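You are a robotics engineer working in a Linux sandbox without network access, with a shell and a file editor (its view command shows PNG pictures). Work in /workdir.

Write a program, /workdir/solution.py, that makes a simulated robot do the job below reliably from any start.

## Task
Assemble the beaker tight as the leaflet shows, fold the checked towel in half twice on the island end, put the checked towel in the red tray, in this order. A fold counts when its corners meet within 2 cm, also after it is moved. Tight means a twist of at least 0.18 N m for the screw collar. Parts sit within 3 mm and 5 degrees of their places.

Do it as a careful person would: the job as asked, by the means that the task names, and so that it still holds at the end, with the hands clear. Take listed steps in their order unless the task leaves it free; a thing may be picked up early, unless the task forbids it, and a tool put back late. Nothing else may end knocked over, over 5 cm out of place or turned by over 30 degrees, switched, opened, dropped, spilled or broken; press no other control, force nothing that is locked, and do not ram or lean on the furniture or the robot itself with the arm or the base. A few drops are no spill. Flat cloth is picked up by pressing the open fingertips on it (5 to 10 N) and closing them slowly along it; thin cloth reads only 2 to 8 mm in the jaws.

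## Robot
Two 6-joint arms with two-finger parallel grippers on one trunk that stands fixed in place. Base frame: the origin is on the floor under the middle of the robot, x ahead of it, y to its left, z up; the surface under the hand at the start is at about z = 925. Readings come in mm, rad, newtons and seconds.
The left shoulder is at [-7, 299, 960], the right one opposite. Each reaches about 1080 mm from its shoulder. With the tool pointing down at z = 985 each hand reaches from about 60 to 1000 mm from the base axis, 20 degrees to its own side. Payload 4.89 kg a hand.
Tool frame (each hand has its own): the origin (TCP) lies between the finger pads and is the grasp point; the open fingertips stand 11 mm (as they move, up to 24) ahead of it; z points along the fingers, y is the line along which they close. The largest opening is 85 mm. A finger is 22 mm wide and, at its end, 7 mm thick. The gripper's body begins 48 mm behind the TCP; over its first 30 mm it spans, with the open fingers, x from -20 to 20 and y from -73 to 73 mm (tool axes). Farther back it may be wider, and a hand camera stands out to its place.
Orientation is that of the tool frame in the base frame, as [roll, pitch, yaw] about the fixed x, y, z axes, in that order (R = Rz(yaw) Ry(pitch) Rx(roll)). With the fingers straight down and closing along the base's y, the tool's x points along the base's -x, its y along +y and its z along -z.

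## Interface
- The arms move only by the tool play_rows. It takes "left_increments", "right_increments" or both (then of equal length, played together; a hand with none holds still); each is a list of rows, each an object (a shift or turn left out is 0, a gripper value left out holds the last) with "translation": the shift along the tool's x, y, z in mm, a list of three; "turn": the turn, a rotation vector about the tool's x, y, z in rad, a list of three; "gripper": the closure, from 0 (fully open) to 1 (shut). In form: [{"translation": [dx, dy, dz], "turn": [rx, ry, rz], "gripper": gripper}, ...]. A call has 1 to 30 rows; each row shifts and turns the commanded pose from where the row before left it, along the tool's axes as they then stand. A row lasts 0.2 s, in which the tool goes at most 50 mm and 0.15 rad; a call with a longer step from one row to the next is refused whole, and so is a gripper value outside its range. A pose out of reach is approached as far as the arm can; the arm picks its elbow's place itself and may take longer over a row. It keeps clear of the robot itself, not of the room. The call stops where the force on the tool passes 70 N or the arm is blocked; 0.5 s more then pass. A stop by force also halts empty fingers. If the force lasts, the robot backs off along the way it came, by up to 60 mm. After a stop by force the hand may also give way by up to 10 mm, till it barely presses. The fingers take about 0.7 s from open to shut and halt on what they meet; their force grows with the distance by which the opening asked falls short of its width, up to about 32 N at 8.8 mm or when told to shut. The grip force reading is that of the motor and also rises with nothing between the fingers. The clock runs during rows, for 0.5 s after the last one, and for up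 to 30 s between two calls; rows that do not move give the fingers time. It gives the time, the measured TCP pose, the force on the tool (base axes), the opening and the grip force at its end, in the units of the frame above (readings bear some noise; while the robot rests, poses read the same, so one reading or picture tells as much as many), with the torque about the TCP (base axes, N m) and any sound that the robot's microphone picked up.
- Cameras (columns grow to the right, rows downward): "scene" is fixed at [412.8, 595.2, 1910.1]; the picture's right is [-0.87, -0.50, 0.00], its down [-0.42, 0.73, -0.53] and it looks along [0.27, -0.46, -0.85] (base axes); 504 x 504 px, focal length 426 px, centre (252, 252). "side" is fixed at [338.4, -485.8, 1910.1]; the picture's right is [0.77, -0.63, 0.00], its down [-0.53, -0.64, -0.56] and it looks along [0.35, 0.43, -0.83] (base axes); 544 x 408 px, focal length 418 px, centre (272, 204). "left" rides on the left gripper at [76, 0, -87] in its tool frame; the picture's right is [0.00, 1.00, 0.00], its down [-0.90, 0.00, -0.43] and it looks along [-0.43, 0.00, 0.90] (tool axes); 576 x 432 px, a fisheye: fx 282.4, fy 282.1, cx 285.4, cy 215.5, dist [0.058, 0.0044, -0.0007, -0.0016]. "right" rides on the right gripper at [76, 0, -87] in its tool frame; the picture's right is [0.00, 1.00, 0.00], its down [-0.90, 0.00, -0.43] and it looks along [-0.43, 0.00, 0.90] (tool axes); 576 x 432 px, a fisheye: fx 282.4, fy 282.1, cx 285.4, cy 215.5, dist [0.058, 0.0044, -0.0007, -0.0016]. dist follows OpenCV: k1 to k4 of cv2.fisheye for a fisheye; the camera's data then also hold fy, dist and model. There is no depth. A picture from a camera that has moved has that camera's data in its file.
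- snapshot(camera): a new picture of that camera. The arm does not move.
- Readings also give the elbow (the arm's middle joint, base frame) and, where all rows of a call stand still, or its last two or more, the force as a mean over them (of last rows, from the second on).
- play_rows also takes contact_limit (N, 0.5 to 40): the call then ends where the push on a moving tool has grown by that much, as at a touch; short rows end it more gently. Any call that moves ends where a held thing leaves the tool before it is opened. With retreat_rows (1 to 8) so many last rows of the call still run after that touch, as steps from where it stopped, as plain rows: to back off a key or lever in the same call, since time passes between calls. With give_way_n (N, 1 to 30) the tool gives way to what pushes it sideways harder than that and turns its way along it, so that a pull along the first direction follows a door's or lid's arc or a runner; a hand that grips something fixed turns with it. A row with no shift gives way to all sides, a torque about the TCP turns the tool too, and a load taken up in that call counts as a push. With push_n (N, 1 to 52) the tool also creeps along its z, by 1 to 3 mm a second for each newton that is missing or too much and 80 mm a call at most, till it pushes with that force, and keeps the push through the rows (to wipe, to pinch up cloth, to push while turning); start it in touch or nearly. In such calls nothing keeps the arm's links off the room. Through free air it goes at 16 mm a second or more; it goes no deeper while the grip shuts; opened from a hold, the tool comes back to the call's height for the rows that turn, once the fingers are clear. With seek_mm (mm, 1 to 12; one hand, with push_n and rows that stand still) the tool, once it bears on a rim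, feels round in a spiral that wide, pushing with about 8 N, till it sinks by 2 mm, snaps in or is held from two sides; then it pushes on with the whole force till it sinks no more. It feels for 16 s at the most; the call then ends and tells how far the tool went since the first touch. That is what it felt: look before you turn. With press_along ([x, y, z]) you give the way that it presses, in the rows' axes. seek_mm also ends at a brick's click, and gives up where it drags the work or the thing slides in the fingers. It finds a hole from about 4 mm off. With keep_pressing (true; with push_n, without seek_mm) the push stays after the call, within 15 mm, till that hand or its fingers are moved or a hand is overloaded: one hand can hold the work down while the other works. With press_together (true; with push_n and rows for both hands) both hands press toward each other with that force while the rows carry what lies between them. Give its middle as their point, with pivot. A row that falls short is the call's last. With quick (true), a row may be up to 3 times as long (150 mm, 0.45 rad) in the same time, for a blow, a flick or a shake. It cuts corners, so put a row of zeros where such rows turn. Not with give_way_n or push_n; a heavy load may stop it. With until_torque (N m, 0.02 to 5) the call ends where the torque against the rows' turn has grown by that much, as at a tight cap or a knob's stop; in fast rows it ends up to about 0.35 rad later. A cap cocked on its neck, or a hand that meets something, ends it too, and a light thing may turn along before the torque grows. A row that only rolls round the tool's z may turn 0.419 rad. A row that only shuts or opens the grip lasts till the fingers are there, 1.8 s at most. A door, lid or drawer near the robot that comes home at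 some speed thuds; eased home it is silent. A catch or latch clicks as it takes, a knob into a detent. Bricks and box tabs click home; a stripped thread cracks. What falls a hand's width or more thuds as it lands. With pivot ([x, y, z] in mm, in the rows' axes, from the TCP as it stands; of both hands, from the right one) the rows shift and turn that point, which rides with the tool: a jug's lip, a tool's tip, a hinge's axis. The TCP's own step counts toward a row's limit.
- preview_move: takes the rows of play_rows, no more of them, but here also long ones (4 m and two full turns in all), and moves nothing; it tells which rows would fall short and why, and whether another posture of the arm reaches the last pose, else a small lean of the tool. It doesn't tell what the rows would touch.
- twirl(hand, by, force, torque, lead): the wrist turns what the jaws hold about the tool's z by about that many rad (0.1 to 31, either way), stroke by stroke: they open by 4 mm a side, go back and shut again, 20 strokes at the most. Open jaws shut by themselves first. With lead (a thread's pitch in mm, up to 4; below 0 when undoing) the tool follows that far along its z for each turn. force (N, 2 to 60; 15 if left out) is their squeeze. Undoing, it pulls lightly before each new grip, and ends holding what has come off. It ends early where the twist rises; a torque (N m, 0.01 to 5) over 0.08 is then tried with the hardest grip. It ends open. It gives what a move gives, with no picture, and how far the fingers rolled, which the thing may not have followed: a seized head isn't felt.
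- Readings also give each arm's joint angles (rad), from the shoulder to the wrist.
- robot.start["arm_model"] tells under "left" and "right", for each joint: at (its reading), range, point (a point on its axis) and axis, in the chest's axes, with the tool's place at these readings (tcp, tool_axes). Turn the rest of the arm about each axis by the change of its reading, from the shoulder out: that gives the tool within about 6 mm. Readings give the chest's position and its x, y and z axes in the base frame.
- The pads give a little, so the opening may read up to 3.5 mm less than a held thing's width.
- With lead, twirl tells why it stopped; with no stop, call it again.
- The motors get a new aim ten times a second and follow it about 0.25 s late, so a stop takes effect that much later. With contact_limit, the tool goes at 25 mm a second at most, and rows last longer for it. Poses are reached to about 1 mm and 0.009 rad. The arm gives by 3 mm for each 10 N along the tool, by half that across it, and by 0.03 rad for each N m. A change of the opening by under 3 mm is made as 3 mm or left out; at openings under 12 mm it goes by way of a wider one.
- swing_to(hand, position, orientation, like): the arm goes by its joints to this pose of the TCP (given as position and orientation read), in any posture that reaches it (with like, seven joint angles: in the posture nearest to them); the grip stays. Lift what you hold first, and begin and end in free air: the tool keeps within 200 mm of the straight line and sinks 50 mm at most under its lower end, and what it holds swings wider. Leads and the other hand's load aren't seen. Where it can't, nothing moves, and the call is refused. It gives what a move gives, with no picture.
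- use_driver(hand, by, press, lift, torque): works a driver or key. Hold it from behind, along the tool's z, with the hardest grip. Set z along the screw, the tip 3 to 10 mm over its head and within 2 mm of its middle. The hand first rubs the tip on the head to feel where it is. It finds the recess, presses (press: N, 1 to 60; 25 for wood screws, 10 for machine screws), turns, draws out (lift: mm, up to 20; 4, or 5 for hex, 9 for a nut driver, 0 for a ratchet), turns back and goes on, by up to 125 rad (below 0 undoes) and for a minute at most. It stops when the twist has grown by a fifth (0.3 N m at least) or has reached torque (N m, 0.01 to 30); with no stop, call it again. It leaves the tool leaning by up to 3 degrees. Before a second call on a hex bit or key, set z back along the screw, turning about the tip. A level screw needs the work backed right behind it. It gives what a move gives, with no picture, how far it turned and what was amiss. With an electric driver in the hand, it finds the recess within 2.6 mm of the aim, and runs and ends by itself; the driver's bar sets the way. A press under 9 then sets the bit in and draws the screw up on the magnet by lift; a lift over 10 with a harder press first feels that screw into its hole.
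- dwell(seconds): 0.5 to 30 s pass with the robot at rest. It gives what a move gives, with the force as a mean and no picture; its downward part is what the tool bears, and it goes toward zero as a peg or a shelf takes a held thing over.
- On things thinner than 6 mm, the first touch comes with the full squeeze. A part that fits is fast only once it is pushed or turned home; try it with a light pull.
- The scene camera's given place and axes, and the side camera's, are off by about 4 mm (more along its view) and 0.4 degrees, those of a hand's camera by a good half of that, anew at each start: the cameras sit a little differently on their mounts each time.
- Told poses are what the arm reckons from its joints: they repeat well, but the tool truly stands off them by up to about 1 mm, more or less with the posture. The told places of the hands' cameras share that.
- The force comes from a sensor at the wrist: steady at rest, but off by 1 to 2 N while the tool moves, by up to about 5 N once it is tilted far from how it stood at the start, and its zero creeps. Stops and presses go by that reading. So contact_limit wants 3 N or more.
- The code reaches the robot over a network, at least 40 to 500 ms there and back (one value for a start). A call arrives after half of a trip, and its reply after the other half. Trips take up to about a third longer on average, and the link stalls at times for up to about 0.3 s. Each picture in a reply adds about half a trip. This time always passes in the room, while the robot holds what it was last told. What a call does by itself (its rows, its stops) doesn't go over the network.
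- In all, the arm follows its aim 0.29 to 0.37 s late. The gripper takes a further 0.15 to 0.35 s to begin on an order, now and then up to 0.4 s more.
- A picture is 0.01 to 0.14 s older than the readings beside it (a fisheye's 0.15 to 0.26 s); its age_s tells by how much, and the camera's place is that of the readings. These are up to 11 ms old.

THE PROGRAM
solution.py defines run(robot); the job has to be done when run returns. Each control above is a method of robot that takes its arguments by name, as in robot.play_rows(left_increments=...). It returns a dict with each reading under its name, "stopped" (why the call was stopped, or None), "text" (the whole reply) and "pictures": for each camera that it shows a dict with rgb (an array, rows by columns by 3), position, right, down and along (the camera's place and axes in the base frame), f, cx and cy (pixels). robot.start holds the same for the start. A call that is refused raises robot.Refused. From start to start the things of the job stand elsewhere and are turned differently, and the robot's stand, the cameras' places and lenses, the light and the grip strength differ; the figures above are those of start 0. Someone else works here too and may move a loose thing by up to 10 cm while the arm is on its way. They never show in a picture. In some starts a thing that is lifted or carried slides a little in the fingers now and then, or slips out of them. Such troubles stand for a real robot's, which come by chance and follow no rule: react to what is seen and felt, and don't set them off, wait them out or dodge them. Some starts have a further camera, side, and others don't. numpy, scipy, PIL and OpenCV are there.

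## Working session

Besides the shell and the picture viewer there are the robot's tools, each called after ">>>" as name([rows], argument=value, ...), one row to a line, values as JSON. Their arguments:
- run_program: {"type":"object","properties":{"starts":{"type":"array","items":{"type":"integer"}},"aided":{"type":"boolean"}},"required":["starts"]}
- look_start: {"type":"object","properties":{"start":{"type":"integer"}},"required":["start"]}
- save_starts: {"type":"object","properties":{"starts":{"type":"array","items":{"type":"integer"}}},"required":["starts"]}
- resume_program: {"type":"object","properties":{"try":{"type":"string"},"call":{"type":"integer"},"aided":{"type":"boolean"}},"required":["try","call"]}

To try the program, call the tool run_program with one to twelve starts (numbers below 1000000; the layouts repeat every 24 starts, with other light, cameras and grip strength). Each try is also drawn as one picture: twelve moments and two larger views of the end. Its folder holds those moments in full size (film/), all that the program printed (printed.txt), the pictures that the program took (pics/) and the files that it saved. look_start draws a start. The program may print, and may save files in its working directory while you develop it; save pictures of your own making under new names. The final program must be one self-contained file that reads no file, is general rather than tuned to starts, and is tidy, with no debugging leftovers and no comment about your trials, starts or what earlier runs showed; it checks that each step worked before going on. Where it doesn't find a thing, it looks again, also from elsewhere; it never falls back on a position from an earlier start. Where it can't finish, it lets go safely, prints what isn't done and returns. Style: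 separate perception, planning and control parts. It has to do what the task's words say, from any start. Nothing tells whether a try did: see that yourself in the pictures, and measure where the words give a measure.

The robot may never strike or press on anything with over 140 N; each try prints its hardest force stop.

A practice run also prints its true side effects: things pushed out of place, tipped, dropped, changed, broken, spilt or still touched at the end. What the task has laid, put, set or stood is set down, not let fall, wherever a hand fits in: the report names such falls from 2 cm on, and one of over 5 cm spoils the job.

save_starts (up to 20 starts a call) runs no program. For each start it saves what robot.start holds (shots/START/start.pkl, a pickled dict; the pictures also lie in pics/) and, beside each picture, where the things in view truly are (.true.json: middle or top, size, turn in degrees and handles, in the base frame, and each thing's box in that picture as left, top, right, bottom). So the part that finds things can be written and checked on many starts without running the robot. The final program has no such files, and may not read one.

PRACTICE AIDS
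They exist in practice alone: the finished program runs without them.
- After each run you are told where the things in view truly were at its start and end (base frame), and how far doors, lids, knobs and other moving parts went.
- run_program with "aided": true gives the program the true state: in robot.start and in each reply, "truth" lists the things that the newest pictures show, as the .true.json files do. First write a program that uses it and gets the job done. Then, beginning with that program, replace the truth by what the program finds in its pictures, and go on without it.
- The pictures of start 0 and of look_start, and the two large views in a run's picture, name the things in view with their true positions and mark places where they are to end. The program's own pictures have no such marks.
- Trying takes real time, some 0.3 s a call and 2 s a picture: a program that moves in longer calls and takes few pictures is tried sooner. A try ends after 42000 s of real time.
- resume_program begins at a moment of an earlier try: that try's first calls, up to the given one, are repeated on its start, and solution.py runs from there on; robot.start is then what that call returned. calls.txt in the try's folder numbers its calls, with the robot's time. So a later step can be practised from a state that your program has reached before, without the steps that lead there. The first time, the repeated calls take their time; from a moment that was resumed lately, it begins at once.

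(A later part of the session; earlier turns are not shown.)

View /workdir/v/a.png

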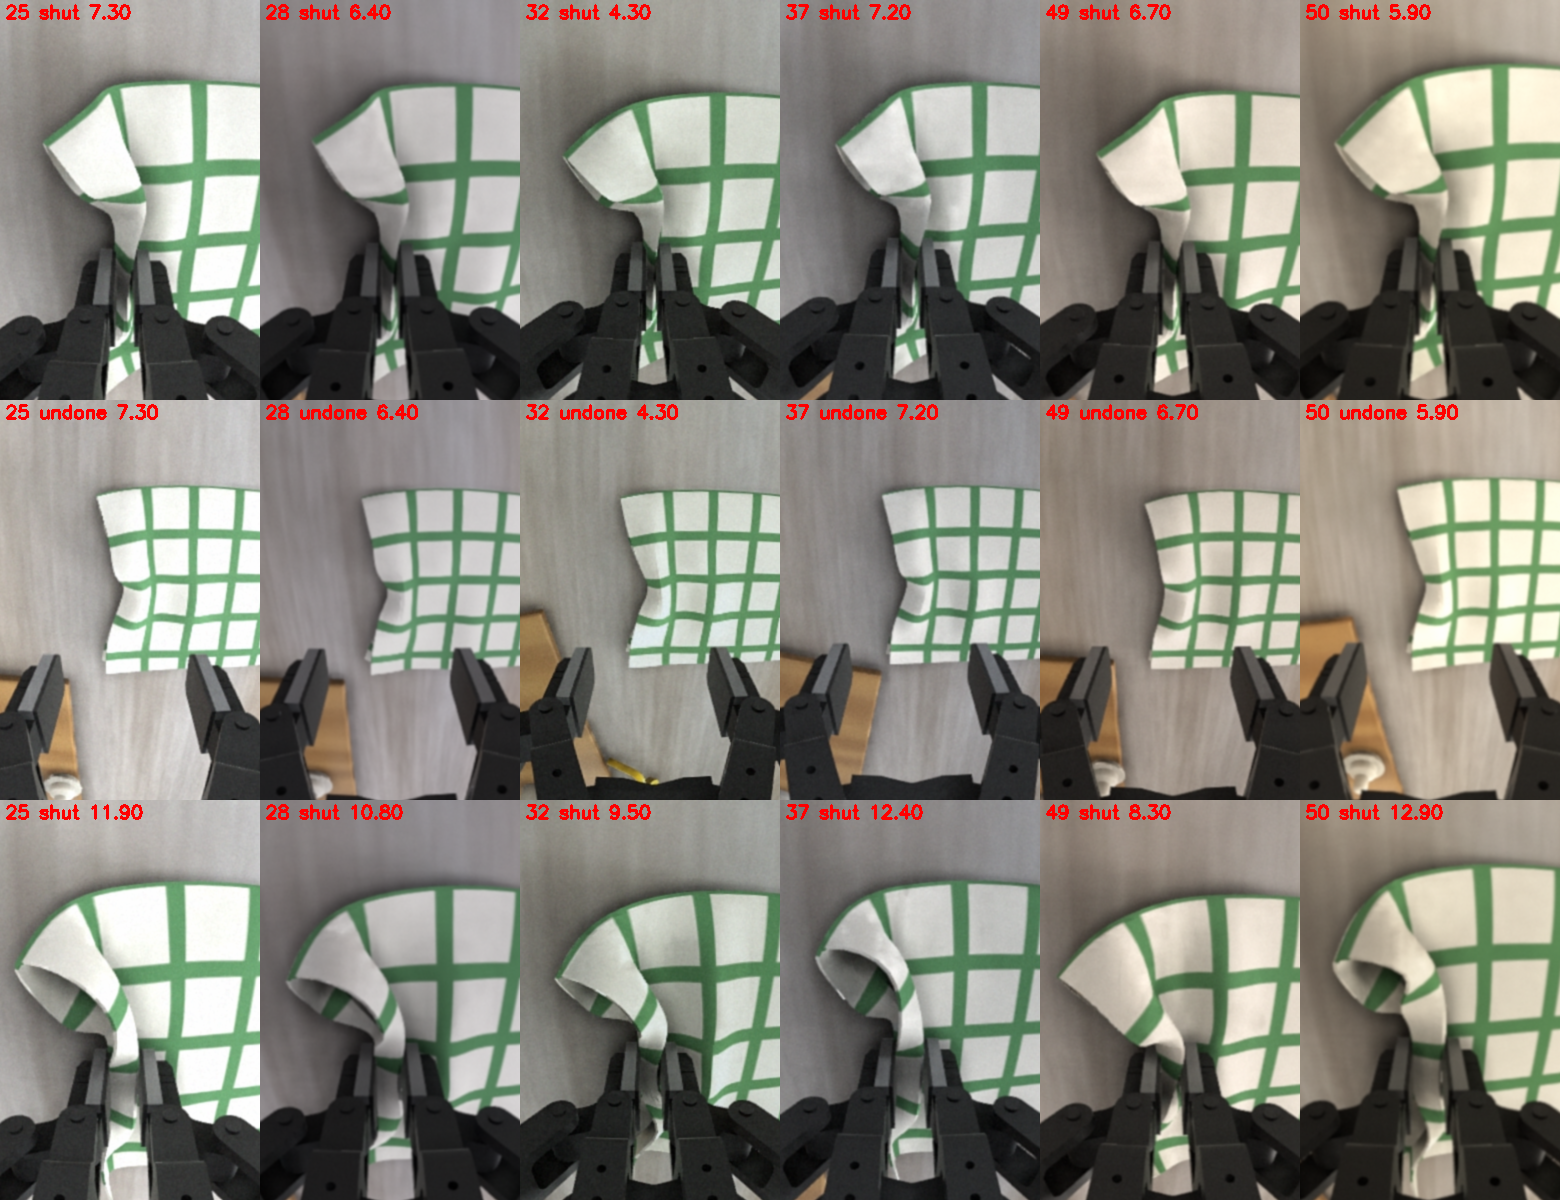

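```bash
cd /workdir && ls && ls dev dev/src && wc -l dev/src/*.py && cat build.sh
```

```text
build.sh
dev
lg.sh
montage.py
pics
runs
shots
solution.py
start0
tl.sh
v
dev:
ba.pkl
ba.py
base0.py
cam.py
collect_body.py
crop.py
debug.py
debug_towel.py
ed.py
lab.py
lab2.py
lib.py
m.py
pics.py
poses.pkl
pv.py
queue.txt
resume.txt
src
src_055
src_064
sum.py
t1.py
t10.py
t11.py
t12.py
t13.py
t14.py
t15.py
t16.py
t17.py
t18.py
t19.py
t2.py
t3.py
t30.py
t31.py
t32.py
t33.py
t34.py
t35.py
t36.py
t37.py
t38.py
t39.py
t4.py
t5.py
t6.py
t7.py
t8.py
t9.py
tw.sh
tz.py
x1.py
x2.py
x3.py
x4.py
x5.py
x6.py
xb.py
xr.py
xt.py
xt2.py
xt3.py
zoom.py

dev/src:
a_head.py
b0_shapes.py
b1_view.py
b2_parts.py
b3_flat.py
c0_arm.py
c1_grips.py
c2_folds.py
d0_hand.py
d1_beaker.py
d2_towel.py
e_job.py
   86 dev/src/a_head.py
  108 dev/src/b0_shapes.py
  205 dev/src/b1_view.py
  133 dev/src/b2_parts.py
  187 dev/src/b3_flat.py
   59 dev/src/c0_arm.py
  289 dev/src/c1_grips.py
  112 dev/src/c2_folds.py
  146 dev/src/d0_hand.py
  418 dev/src/d1_beaker.py
  289 dev/src/d2_towel.py
   26 dev/src/e_job.py
 2058 total
#!/bin/sh
# build.sh [final|extra.py]
cd /workdir
if [ "$1" = final ]; then cat dev/src/[a-e]*.py > solution.py; else cat dev/src/[a-e]*.py $1 dev/debug.py > solution.py; fi
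python -m py_compile solution.py && rm -rf __pycache__
```

```bash
cd /workdir && cat dev/src/d2_towel.py
```

```text
class Folder:
    """Folds the towel and lays it in the tray."""

    # What the fingers have to read with so many layers pinched: at first, and once two pinches were given up.
    LEAST_OPENING = {1: (0.8, 0.8), 2: (5.8, 4.2)}

    def __init__(self, rig, scene):
        self.rig, self.scene = rig, scene
        self.around = np.array([720.0, 50, TABLE])
        self.loose_way = X + Y
        self.edge, self.poor_pinches = None, 0

    def finish(self):
        """Look at the towel and do the step that it calls for, till it lies folded in the tray."""
        steps, margin = {0: self.fold_away, 1: self.fold_across, 2: self.lay_in_tray}, 11
        for _ in range(10):
            towel, tray = self.survey(), self.scene.tray
            if towel.folds is None:
                raise Trouble('the towel lies crumpled')
            if towel.folds == 2 and tray.outside(towel.corners).max() < -margin:
                return
            try:
                if tray.outside(towel.centre) < 0:
                    self.centre_in_tray(towel)
                    margin = 2
                else:
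                    steps[towel.folds](towel)
            except Trouble:
                self.put_back()
        raise Trouble('the towel does not get folded and into the tray')

    def go(self, hand, goal, step=45.0):
        if hand.pose.p[2] < TABLE + 110:
            hand.rise(TABLE + 120 - hand.pose.p[2])
        hand.go(goal, self.scene.obstacles(), step=step, least=TABLE + 120)

    def park(self, hand):
        self.go(hand, Pose(at_height(hand.arm.points[0] + 340 * X, 1230), pointing_down()))

    def stand_clear(self):
        for hand in (self.rig.left, self.rig.right):
            if hand.pose.p[2] < TABLE + 250:
                self.park(hand)

    def look_at(self, target):
        """Look down on a place with the nearer hand, once the other one is out of its way."""
        hand, other = sorted((self.rig.left, self.rig.right), key=lambda one: norm(one.arm.points[0] - target))
        goal = looking_at(at_height(target, TABLE), 0, 400, hand.mount, hand.arm, 0.2, 0.36)
        if abs(other.pose.p[1] - goal.p[1]) < 300 or (other.pose.p - goal.p)[1] * other.arm.points[0][1] < 0:
            self.park(other)
        self.go(hand, goal)
        return hand.look()

    def survey(self):
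        """Look from above, from elsewhere if need be, and give the towel's outline; the tray is noted too."""
        for shift in (0 * X, -120 * X, 100 * X, 200 * Y, -200 * Y):
            middle = np.clip(self.around + shift, [450, -250, 0], [820, 300, TABLE])
            views = [self.look_at(middle + aside * Y) for aside in (-170, 170)]
            self.scene.tray = find_tray(views) or self.scene.tray
            towel = find_towel(views)
            if towel and self.scene.tray and self.scene.tray.outside(towel.centre) < 0:
                towel = find_towel([self.look_at(self.scene.tray.centre)], rises=[11])
            if towel:
                self.around = towel.centre
                if towel.whole and self.scene.tray:
                    return towel
        raise Trouble('the towel or the tray is not to be seen')

    def carry(self, ways, step, least=0.8):
        """Take hands with cloth in them through lists of poses; least is what their fingers have to read."""
        if not self.rig.follow(ways, step) or min(hand.opening for hand in ways) < least:
            raise Trouble('the towel has left the fingers')

    def pinch(self, pinches):
        """Press the open fingertips on the towel's edge, and slowly close the outer one toward the inner one."""
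        rig = self.rig
        for hand, pinch in pinches.items():
            hand.set_opening(pinch.opening)
            self.go(hand, pinch.astride(100))
        rig.follow({hand: [pinch.astride(35)] for hand, pinch in pinches.items()}, 20)
        for hand, pinch in pinches.items():
            seen = find_corner([hand.look()], pinch.corner, (pinch.inward, pinch.along), (110, 130))
            if seen is None:
                raise Trouble('the towel is not where it was')
            pinch.corner = seen + (pinch.corner - seen) @ pinch.along * pinch.along
        for height in (24, 20):
            rig.follow({hand: [pinch.astride(height)] for hand, pinch in pinches.items()}, 8)
        unloaded = {hand: hand.tipping(pinch.inward) for hand, pinch in pinches.items()}
        rig.follow({hand: [pinch.astride(6 + pinch.thickness)] for hand, pinch in pinches.items()}, 8)
        rig.play({hand: [STILL] * 8 for hand in pinches}, push_n=10)
        self.balance(pinches, unloaded)
        for _ in range(3):
            if rig.play({hand: self.closing(pinch, hand.opening) for hand, pinch in pinches.items()}, push_n=10):
                break
        rig.set_openings(pinches, 0)

    def balance(self, pinches, unloaded):
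        """Lean the hands till both fingertips bear: the inner one on the cloth, the outer one on the island."""
        for _ in range(4):
            excess = {hand: hand.tipping(pinch.inward) - unloaded[hand] + 1 for hand, pinch in pinches.items()}
            DEBUG('    balance', *[x for hand in pinches for x in (excess[hand], pinches[hand].thickness, hand.read('ft_force')[2])])
            if max(map(abs, excess.values())) < 3:
                return
            rows = {}
            for hand, pinch in pinches.items():
                before = pinch.astride(0)
                pinch.thickness += np.clip(0.08 * excess[hand], -0.7, 0.7)
                rows[hand] = rows_along([before, pinch.astride(0)]) + [STILL] * 4
            self.rig.play(rows, push_n=10)

    @staticmethod
    def closing(pinch, opening):
        openings = np.linspace(max(min(opening, pinch.opening), 12), 12, int((pinch.opening - 12) / 3.3) + 1)
        rows = rows_along([pinch.astride(0, width) for width in np.r_[openings, 5]])
        return [dict(row, gripper=closure(width)) for row, width in zip(rows, np.r_[openings[1:], 0])] + [STILL] * 3

    def let_go(self, strokes):
        """Open the fingers, stroke the end of the cloth out with them, and press it flat."""
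        rig = self.rig
        rig.set_openings(strokes, 30)
        rig.follow({hand: [hand.pose.shifted(stroke)] for hand, stroke in strokes.items()}, 8)
        rig.play({hand: [STILL] * 7 for hand in strokes}, push_n=7)
        rig.follow({hand: [hand.pose.shifted(100 * Z)] for hand in strokes}, 15)

    def put_back(self):
        """Lower what the fingers still hold, and open them."""
        for hand in (self.rig.left, self.rig.right):
            if 0.8 < hand.opening < 20:
                hand.move(hand.pose.shifted((TABLE + 40 - hand.pose.p[2]) * Z), step=10, contact_limit=5)
            hand.set_opening(50)
            hand.rise(60)

    def fold(self, pinches, length, drag):
        """Pinch an edge, draw the towel straight, and lay that edge on the opposite one."""
        self.pinch(pinches)
        first = next(iter(pinches.values()))
        inward, run = first.inward, length - first.taken + 2
        least = self.LEAST_OPENING[first.layers][self.poor_pinches >= 2]
        low, spread, down = 10 + 12 * first.layers, 4 * (len(pinches) - 1), 4 + 4 * first.layers
        for pinch in pinches.values():
            pinch.corner = pinch.corner - spread * pinch.along
        for ahead, height in ((-10, low + 6), (-drag, low)):
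            try:
                self.carry({hand: [pinch.pose(height, ahead)] for hand, pinch in pinches.items()}, 9, least)
            except Trouble:
                self.poor_pinches += 1
                self.rig.follow({hand: [pinch.pose(down, ahead)] for hand, pinch in pinches.items()}, 8)
                return self.let_go({hand: -pinch.taken * inward for hand, pinch in pinches.items()})
        self.around = self.around + (length / 4 - drag) * inward
        self.carry({hand: [pinch.pose(height, ahead - drag) for ahead, height in rising(run)]
                    for hand, pinch in pinches.items()}, 12)
        views, ends = [hand.look() for hand in pinches], {}
        for hand, pinch in pinches.items():
            start = pinch.point - drag * inward
            supposed = start + run * inward - pinch.inset * pinch.along
            seen = find_corner(views, supposed, (-inward, pinch.along), (run / 2 - 40, 140))
            end = (supposed if seen is None else seen) + pinch.inset * pinch.along
            ends[hand] = end - (length + 2 - (end - start) @ inward) * inward
        self.carry({hand: [tips_at(ends[hand] + ahead * inward, height, inward, pinch.side)
                           for ahead, height in landing(run, down)] for hand, pinch in pinches.items()}, 9)
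        self.let_go({hand: (pinch.taken + 11) * inward - 1.5 * spread * pinch.along for hand, pinch in pinches.items()})

    def fold_away(self, towel):
        """The first fold: the near edge onto the far one, after the towel is drawn out from beside the board."""
        inward, corners = towel.forward, towel.corners
        pinches = {self.rig.right: Pinch(corners[0], inward, towel.leftward, 18, -1, 46, 1),
                   self.rig.left: Pinch(corners[3], inward, -towel.leftward, 18, 1, 46, 1)}
        beside = (corners[1] - self.scene.board.corners[3]) @ inward
        drag = np.clip(min(beside + 15, corners[[0, 3], 0].min() - 270), 50, 300)
        self.fold(pinches, towel.size[0], drag)

    def fold_across(self, towel):
        """The second fold: the right end onto the left one, after that is drawn clear of the tray."""
        corners = towel.corners
        hand, other = sorted((self.rig.left, self.rig.right),
                             key=lambda one: norm((corners - one.arm.points[0])[:, :2]).max())
        self.park(other)
        pinch = Pinch(corners[1], towel.leftward, -towel.forward, towel.size[0] / 2 - 5, 1, 50, 2)
        self.loose_way = corners[2] - towel.centre - towel.size[1] / 4 * towel.leftward
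        self.fold({hand: pinch}, towel.size[1], 70)

    def pat(self, corner, middle):
        """Press the layers at a corner of the folded towel onto each other."""
        hand, place = self.rig.left, corner + 25 * unit(at_height(middle - corner, 0))
        tool = Pose(at_height(place, TABLE + 16 + tip_ahead(14)), pointing_down())
        hand.set_opening(14)
        self.go(hand, tool.shifted(40 * Z))
        hand.move(tool, step=8)
        hand.press(7, 8)
        hand.rise(100)

    def locate_edge(self):
        """Look at the island's edge from two places; what lies below the top shifts between them."""
        hand, views = self.rig.left, []
        for x, z in ((440, 1200), (540, 1070), (400, 1100), (600, 1180)):
            self.go(hand, Pose(np.array([x, 0.0, z]), pointing_down(np.pi / 2)))
            views.append(hand.look())
            self.edge = len(views) > 1 and find_edge(views[-2:])
            if self.edge:
                return
        raise Trouble('the edge of the island is not to be seen')

    def slide(self, poses):
        """Press the open fingertips on the folded towel, and move it over the top with them."""
        hand = self.rig.left
        hand.set_opening(WIDEST)
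        self.go(hand, poses[0].shifted(130 * Z))
        hand.move(poses[0].shifted(45 * Z), step=25)
        hand.move(poses[0].shifted(15 * Z), step=10)
        hand.play([STILL] * 9, push_n=7)
        hand.play(rows_along(poses) + [STILL] * 2, push_n=7)
        hand.rise(130)

    def bring_to_edge(self, towel):
        """Slide the folded towel till its four corners stand out over the island's edge, and give their place."""
        hand, centre, corner = self.rig.left, towel.centre, towel.corner_toward(self.loose_way)
        hand.set_opening(WIDEST)
        if not self.edge:
            self.locate_edge()
        for _ in range(6):
            turn = rotvec(turn_onto(corner - centre, -X))[2]
            poses = sliding(centre, edge_place(centre, self.edge), turn)
            if abs(turn) > 0.5:
                self.go(hand, poses[0].shifted(130 * Z))
            view = hand.look()
            towel = find_towel([view], rises=[8])
            if not towel or towel.folds != 2:
                break
            centre, corner = towel.centre, towel.corner_toward(self.loose_way)
            edge = find_edge([view])
            self.edge = edge if edge and abs(edge - self.edge) < 8 else self.edge
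            self.around, self.loose_way = centre, corner - centre
            turn, goal = rotvec(turn_onto(corner - centre, -X))[2], edge_place(centre, self.edge)
            if abs(turn) < 0.15 and abs(self.edge - corner[0] - OVERHANG) < 6 and abs(goal[1] - centre[1]) < 15:
                return corner
            self.slide(sliding(centre, goal, turn))
            centre, corner, self.loose_way = goal, goal - STACK_DIAGONAL / 2 * X, -X
            self.around = centre
            self.go(hand, Pose(goal + [-30, -40, 170], pointing_down(np.pi / 2)))
        raise Trouble('the towel does not come to the edge')

    def take_by_faces(self, corner):
        """Raise the lower fingertip under the corners, and close the upper one on them. Gives the place of the hold."""
        hand, pitch = self.rig.left, Transfer.LIFTING[0][2]
        hold = np.array([self.edge - 3, corner[1], TABLE + 2])
        before, under = (by_faces(hold + offset, 0, pitch, WIDEST) for offset in ([-62, 0, -32], [0, 0, -44]))
        hand.set_opening(WIDEST)
        self.go(hand, before.shifted(100 * Z))
        hand.move(before, step=15)
        hand.trim(before)
        if hand.move(under, by_faces(hold, 0, pitch, WIDEST), step=5, contact_limit=10):
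            openings = np.r_[np.linspace(WIDEST, 12, 14), 5]
            rows = rows_along([by_faces(hold, 0, pitch, width) for width in openings])
            hand.play([dict(row, gripper=closure(width)) for row, width in zip(rows, openings[1:])] + [STILL] * 3)
            hand.set_opening(0)
            if 3.5 < hand.opening < 10:
                return hold
        hand.set_opening(max(hand.opening, 30))
        hand.move(hand.pose.shifted(-75 * X), step=8)
        raise Trouble('the fingers have missed the corners')

    def lay_in_tray(self, towel):
        """Take the folded towel by its four corners and lay it lengthwise in the tray."""
        hand, scene = self.rig.left, self.scene
        self.park(self.rig.right)
        self.pat(towel.corner_toward(self.loose_way), towel.centre)
        corner = self.bring_to_edge(towel)
        transfer = Transfer(self.take_by_faces(corner), corner)
        lifting = transfer.lifting(hand.arm)
        self.carry({hand: lifting[:1]}, 8)
        self.carry({hand: lifting[1:]}, 14)
        for _ in range(3):
            poses, known = transfer.laying(scene.tray, hand.arm), scene.tray
            hand.travel(poses[0], poses[0].p[2], 18)
            scene.tray = find_tray([hand.look()], -long_axis(known)) or known
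            if norm(scene.tray.centre - known.centre) < 12:
                break
        self.around, self.loose_way = scene.tray.centre, at_height(poses[-1].p - poses[0].p, 0)
        self.carry({hand: poses[1:]}, 10)
        hand.set_opening(16)
        hand.move(backed_off(hand.pose, 45), step=6)
        self.pat(poses[-1](tip_ahead(0) * Z) + transfer.inset * unit(self.loose_way), scene.tray.centre)

    def centre_in_tray(self, towel):
        tray = self.scene.tray
        turn = rotvec(turn_onto(long_axis(towel), long_axis(tray)))[2]
        self.slide(sliding(towel.centre, at_height(tray.centre, towel.centre[2]), turn))
```

```bash
cd /workdir && cat dev/src/b3_flat.py dev/src/c2_folds.py
```

```text
@dataclass
class Quad:
    """Four corners on the island, anticlockwise from the near right one."""
    corners: np.ndarray

    @property
    def centre(self):
        return self.corners.mean(axis=0)

    @property
    def forward(self):
        return unit(self.corners[1] + self.corners[2] - self.corners[0] - self.corners[3])

    @property
    def leftward(self):
        return np.cross(Z, self.forward)

    @property
    def size(self):
        sides = norm(np.roll(self.corners, -1, axis=0) - self.corners)
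        return (sides[:2] + sides[2:]) / 2

    def corner_toward(self, way):
        return self.corners[np.argmax((self.corners - self.centre) @ way)]

    def outside(self, points):
        """How far the points lie outside; below 0 inside."""
        sides = np.roll(self.corners, -1, axis=0) - self.corners
        return np.max([(points - corner) @ unit(np.cross(side, Z)) for corner, side in zip(self.corners, sides)], axis=0)


class PlanView:
    """The island from above at one height, put together from several views."""

    def __init__(self, views, z, cell=2.0, low=(220, -850), high=(1120, 700)):
        self.views, self.z, self.cell = views, z, cell
        xs, ys = np.arange(low[0], high[0], cell), np.arange(low[1], high[1], cell)
        self.places = np.stack(np.broadcast_arrays(xs[:, None], ys[None], z), axis=-1).astype(np.float32)
        self.uv = [view.project(self.places) for view in views]
        self.seen = np.array([sample(view.sees(), uv) > 0.5 for view, uv in zip(views, self.uv)])

    def where(self, test):
        """The cells that pass the test in most of the views that show them."""
        votes = np.array([sample(np.float32(test(view)), uv) for view, uv in zip(self.views, self.uv)])
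        return np.uint8((votes * self.seen).sum(axis=0) > 0.51 * self.seen.sum(axis=0))

    def tidied(self, mask, operation, width):
        disc = cv2.getStructuringElement(cv2.MORPH_ELLIPSE, (int(width / self.cell) | 1,) * 2)
        return cv2.morphologyEx(mask, operation, disc, borderType=cv2.BORDER_CONSTANT, borderValue=0)

    @staticmethod
    def largest(mask):
        labels, count = ndimage.label(mask)
        return labels == np.bincount(labels.ravel())[1:].argmax() + 1 if count else np.zeros(mask.shape, bool)

    def rectangle(self, mask):
        corners = cv2.boxPoints(cv2.minAreaRect(np.ascontiguousarray(self.places[mask][:, :2])))
        offsets = corners - corners.mean(axis=0)
        corners = corners[np.argsort(np.arctan2(offsets[:, 1], offsets[:, 0]))]
        first = np.argmin([(corners[k] + corners[k - 1])[0] - (corners[k - 2] + corners[k - 3])[0] for k in range(4)])
        return Quad(np.c_[np.roll(corners, -first, axis=0), np.full(4, self.z)])


BOARD_TOP = TABLE + 12
TRAY_RIM = TABLE + 35
TRAY_SIZE = (214, 294)
TOWEL_SIZE = np.array([297.0, 417.0])


def find_board(views):
    plan = PlanView(views, BOARD_TOP)
    wood = plan.where(lambda view: (np.abs(view.red - view.blue - 0.55) < 0.22) & (view.blue < -0.2) & (view.red > 0.08))
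    wood = plan.tidied(wood, cv2.MORPH_OPEN, 10) > 0
    if plan.largest(wood).sum() * plan.cell ** 2 < 20000:
        return None
    core = plan.rectangle(plan.largest(wood))
    longer = Quad(core.corners + np.outer([-70, 70, 70, -70], core.forward))
    return plan.rectangle(wood & (longer.outside(plan.places) < 0))


def find_clutter(views):
    """Points on the heap of orange cloth beside the board."""
    plan = PlanView(views, TABLE + 25, 8.0)
    heap = plan.tidied(plan.where(lambda view: (view.red > 0.28) & (view.blue < -0.4)), cv2.MORPH_OPEN, 24)
    return plan.places[plan.tidied(heap, cv2.MORPH_ERODE, 24) > 0] + 20 * Z


def find_edge(views):
    """The x of the island's near edge in front of the robot, as all views from over the island show it, or None."""
    plan = PlanView(views, TABLE, 1.0, (150, -220), (min(view.camera.p[0] for view in views) + 20, 220))
    cloth = plan.tidied(plan.tidied(stripes_in(plan), cv2.MORPH_CLOSE, 44), cv2.MORPH_DILATE, 12)
    profiles = []
    for view, uv, seen in zip(views, plan.uv, plan.seen):
        colour = cv2.GaussianBlur(sample(view.colour, uv), (0, 0), 1.5)
        bare = sample(np.float32((np.hypot(view.red, view.blue) < 0.1) & (np.abs(view.light) < 0.45)), uv)
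        inside, outside = (np.roll(ndimage.uniform_filter1d(bare, 24, axis=0), shift, axis=0) for shift in (-17, 17))
        seen = ndimage.minimum_filter1d(seen & (cloth == 0), 25, axis=0)
        steps = np.minimum(norm(np.gradient(colour, axis=0)), 0.03) * np.maximum(inside - 0.7 * outside, 0) * seen
        profiles.append(steps.sum(axis=1) / np.maximum(seen.sum(axis=1), 150))
    scores = ndimage.maximum_filter1d(profiles, 5, axis=1).min(axis=0)[:-40]
    rim = np.flatnonzero(scores > 0.7 * scores.max(initial=0))
    return float(plan.places[rim[rim > rim.max() - 12], 0, 0].mean()) if scores.max(initial=0) > 0.007 else None


def long_axis(quad):
    """The way along the longer sides that leads away from the robot."""
    axis = quad.forward if quad.size[0] > quad.size[1] else quad.leftward
    return axis * np.sign(axis[0])


def find_tray(views, way=None):
    """The tray's rim. Where a way along it is given, the end in that way may be hidden."""
    plan = PlanView(views, TRAY_RIM)
    red = plan.tidied(plan.where(lambda view: (view.red > 0.3) & (view.blue > -0.3 * view.red)), cv2.MORPH_OPEN, 4)
    red = plan.largest(plan.tidied(red, cv2.MORPH_CLOSE, 10))
    if red.sum() * plan.cell ** 2 < 8000:
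        return None
    tray = plan.rectangle(red)
    if way is not None:
        axis = max((tray.forward, tray.leftward, -tray.forward, -tray.leftward), key=lambda axis: axis @ way)
        runs = tray.corners @ axis
        tray = Quad(tray.corners + np.outer((runs > runs.mean()) * (TRAY_SIZE[1] - np.ptp(runs)), axis))
    return tray if np.abs(np.sort(tray.size) - TRAY_SIZE).max() < 18 else None


@dataclass
class Cloth(Quad):
    """The towel's outline. fill is the share of the four corners' area that it covers, stray what lies outside."""
    fill: float
    stray: float
    whole: bool

    @property
    def folds(self):
        """How often it is folded in half: 0, 1 or 2; None where it lies otherwise."""
        if self.fill > 0.92 and self.stray < 16:
            for folds, size in enumerate((self.size, self.size * [2, 1], np.sort(self.size) * 2)):
                if np.all(size < TOWEL_SIZE + 24) and np.all(size > TOWEL_SIZE - (24, 24, 46)[folds]):
                    return folds
        return None


def stripes_in(plan):
    """The cells that show the towel's green stripes."""
    green = plan.where(lambda view: (np.minimum(-view.red, -view.blue) > 0.13) & (view.light > -0.9) & (view.blue > -0.6))
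    return plan.tidied(green, cv2.MORPH_OPEN, 3)


def find_corner(views, corner, ways, lengths):
    """The towel's corner near a supposed one, or None. Its two edges run off the given ways, flat for such lengths."""
    plan = PlanView(views, corner[2], 1.0, corner - 200, corner + 200)
    runs = (plan.places[stripes_in(plan) > 0] - corner) @ np.transpose(ways)
    runs = runs[np.all((runs > -30) & (runs < lengths), axis=1)]
    flat = [np.sort(runs[runs[:, 1 - k] > 30, k]) for k in (0, 1)]
    if min(map(len, flat)) < 200:
        return None
    shift = np.array([side[8] - 1 for side in flat])
    return corner + shift @ np.array(ways) if np.abs(shift).max() < 20 else None


def find_towel(views, rises=(2, 7, 12)):
    """The towel's outline, at that height over the island at which the views agree best on its stripes."""
    plans = [PlanView(views, TABLE + rise, 1.5) for rise in rises]
    plan, stripes = max(((plan, stripes_in(plan)) for plan in plans), key=lambda pair: pair[1].sum())
    cloth = plan.largest(plan.tidied(stripes, cv2.MORPH_CLOSE, 44))
    if cloth.sum() * plan.cell ** 2 < 8000:
        return None
    frame, points = plan.rectangle(cloth), plan.places[cloth & (stripes > 0)]
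    lines = []
    for start, end in zip(frame.corners, np.roll(frame.corners, -1, axis=0)):
        along = unit(end - start)
        out = np.cross(along, Z)
        u, v = (points - start) @ along, (points - start) @ out
        bins = np.int32(u / norm(end - start) * max(3, int(norm(end - start) / 38)) * 0.999)
        ends = np.array([(u[bins == k][v[bins == k].argmax()], v[bins == k].max()) for k in np.unique(bins)])
        slopes = [(b[1] - a[1]) / (b[0] - a[0]) for a in ends for b in ends if b[0] > a[0] + 25]
        slope = np.clip(np.median(slopes or [0]), -0.4, 0.4)
        offset = np.median(ends[:, 1] - slope * ends[:, 0]) + plan.cell / 2
        normal = out - slope * along
        lines.append(np.r_[normal[:2], normal @ (start + offset * out)])
    pairs = [np.array([lines[k - 1], lines[k]]) for k in range(4)]
    quad = Quad(np.array([at_height(np.linalg.solve(pair[:, :2], pair[:, 2]), plan.z) for pair in pairs]))
    depth = quad.outside(plan.places)
    return Cloth(quad.corners, cloth[depth < -12].sum() / max(1, np.sum(depth < -12)), max(0.0, np.percentile(depth[cloth], 99.9)),
                 plan.seen.any(axis=0)[np.abs(depth) < 8].mean() > 0.97)



def tips_at(point, height, inward, side, lean=0.0):
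    """The tool pose with the shut fingertips at a height over a point, closing along inward.

    The camera is on the left (side 1) or the right (side -1) as seen along inward; a lean lowers the outer finger.
    """
    left = np.cross(Z, inward)
    R = turned(-lean * left) @ np.c_[side * left, np.cross(-Z, side * left), -Z]
    return Pose(at_height(point, TABLE + height) - tip_ahead(0) * R[:, 2], R)


@dataclass
class Pinch:
    """Where a hand takes the towel: by an edge, so far along it from a corner, with the outer finger just outside."""
    corner: np.ndarray
    inward: np.ndarray
    along: np.ndarray
    inset: float
    side: int
    opening: float
    layers: int

    def __post_init__(self):
        self.thickness = 0.5 + 0.6 * self.layers

    @property
    def taken(self):
        """How much cloth lies between the fingers."""
        return self.opening - 4

    @property
    def point(self):
        return self.corner + self.inset * self.along + self.taken * self.inward

    def pose(self, height, ahead=0.0):
        return tips_at(self.point + ahead * self.inward, height, self.inward, self.side)

    def astride(self, height, opening=None):
        """The pose with the inner fingertip over the point, and the outer one lower by the cloth's thickness."""
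        opening = opening or self.opening
        R = tips_at(self.point, 0, self.inward, self.side, self.thickness / max(opening, 30)).R
        inner = R @ [0, np.sign(R[:, 1] @ self.inward) * opening / 2, tip_ahead(self.opening)]
        return Pose(at_height(self.point, TABLE + height) - inner, R)


def rising(length):
    """The first half of a fold's arc as (way, height) pairs, for so long a run of cloth from the fingers."""
    return length * np.array([(0.04, 0.19), (0.22, 0.36), (0.5, 0.444)])


def landing(length, height):
    """The second half of the arc, the way counted from its end."""
    return [(-0.225 * length, 0.265 * length), (-15, height + 18), (0, height)]


STACK_DIAGONAL = norm(TOWEL_SIZE) / 2
OVERHANG = 40.0


def edge_place(centre, edge):
    """Where the folded towel's middle is to lie, so that a corner stands out over the island's edge."""
    return np.array([edge + STACK_DIAGONAL / 2 - OVERHANG, np.clip(centre[1], -60, 5), TABLE])


def sliding(start, goal, turn):
    """Tool poses that take the folded towel from one place to another; it is turned before it nears the edge."""
    between = goal + min(max(start[0] - goal[0], 0), 60) * X
    poses = []
    for a, b, yaws in ((start, between, (-turn / 2, turn / 2)), (between, goal, (turn / 2, turn / 2))):
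        count = int(max(norm(b - a) / 9, abs(yaws[1] - yaws[0]) / 0.08)) + 2
        poses += [Pose(at_height(place, TABLE + tip_ahead(WIDEST)), pointing_down(yaw))
                  for place, yaw in zip(np.linspace(a, b, count), np.linspace(*yaws, count))]
    return poses


def by_faces(tip, yaw, pitch, opening=0.0):
    """The tool pose with the lower fingertip at a place, and the fingers pitched forward, one over the other."""
    R = pointing_down(yaw, pitch) @ turned(-np.pi / 2 * Z)
    return Pose(tip - R @ [0, -np.sign(R[:, 1] @ heading(yaw)) * opening / 2, tip_ahead(opening)], R)


class Transfer:
    """The way of the folded towel into the tray. It hangs by its four corners, and is laid down along its diagonal."""

    LIFTING = [(0, 0.13, 0.96), (0.3, 0.62, 0.7), (0.7, 1.0, 0.35), (0.85, 1.3, 0.35)]
    LAYING = [(1, 1.3, 0.35), (1, 1.07, 0.35), (0.845, 0.94, 0.35), (0.44, 0.64, 0.47), (0.1, 0.29, 0.47), (0, 0.055, 0.47)]

    def __init__(self, hold, corner):
        self.hold, self.inset = hold, norm((hold - corner)[:2])
        self.length = STACK_DIAGONAL - self.inset

    def poses(self, stages, foot, yaw, arm):
        """Tool poses for stages of a way, a height (both as shares of the hanging length) and a least pitch."""
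        poses = []
        for way, height, pitch in stages:
            tip = at_height(foot, TABLE) + self.length * (way * heading(yaw) + height * Z)
            options = [by_faces(tip, yaw, more) for more in np.arange(pitch, 1.3, 0.1)]
            poses.append(next((pose for pose in options if arm.solve(pose, 0.08) is not None), None))
        if None in poses:
            raise Trouble('a place for the towel is out of reach')
        return poses

    def lifting(self, arm):
        return self.poses(self.LIFTING, self.hold, 0.0, arm)

    def laying(self, tray, arm):
        along = long_axis(tray)
        yaw = np.arctan2(along[1], along[0]) - np.arctan2(*TOWEL_SIZE)
        foot = tray.centre - (STACK_DIAGONAL / 2 - self.inset) * heading(yaw) + 5 * along
        return self.poses(self.LAYING, foot, yaw + 0.06, arm)
```

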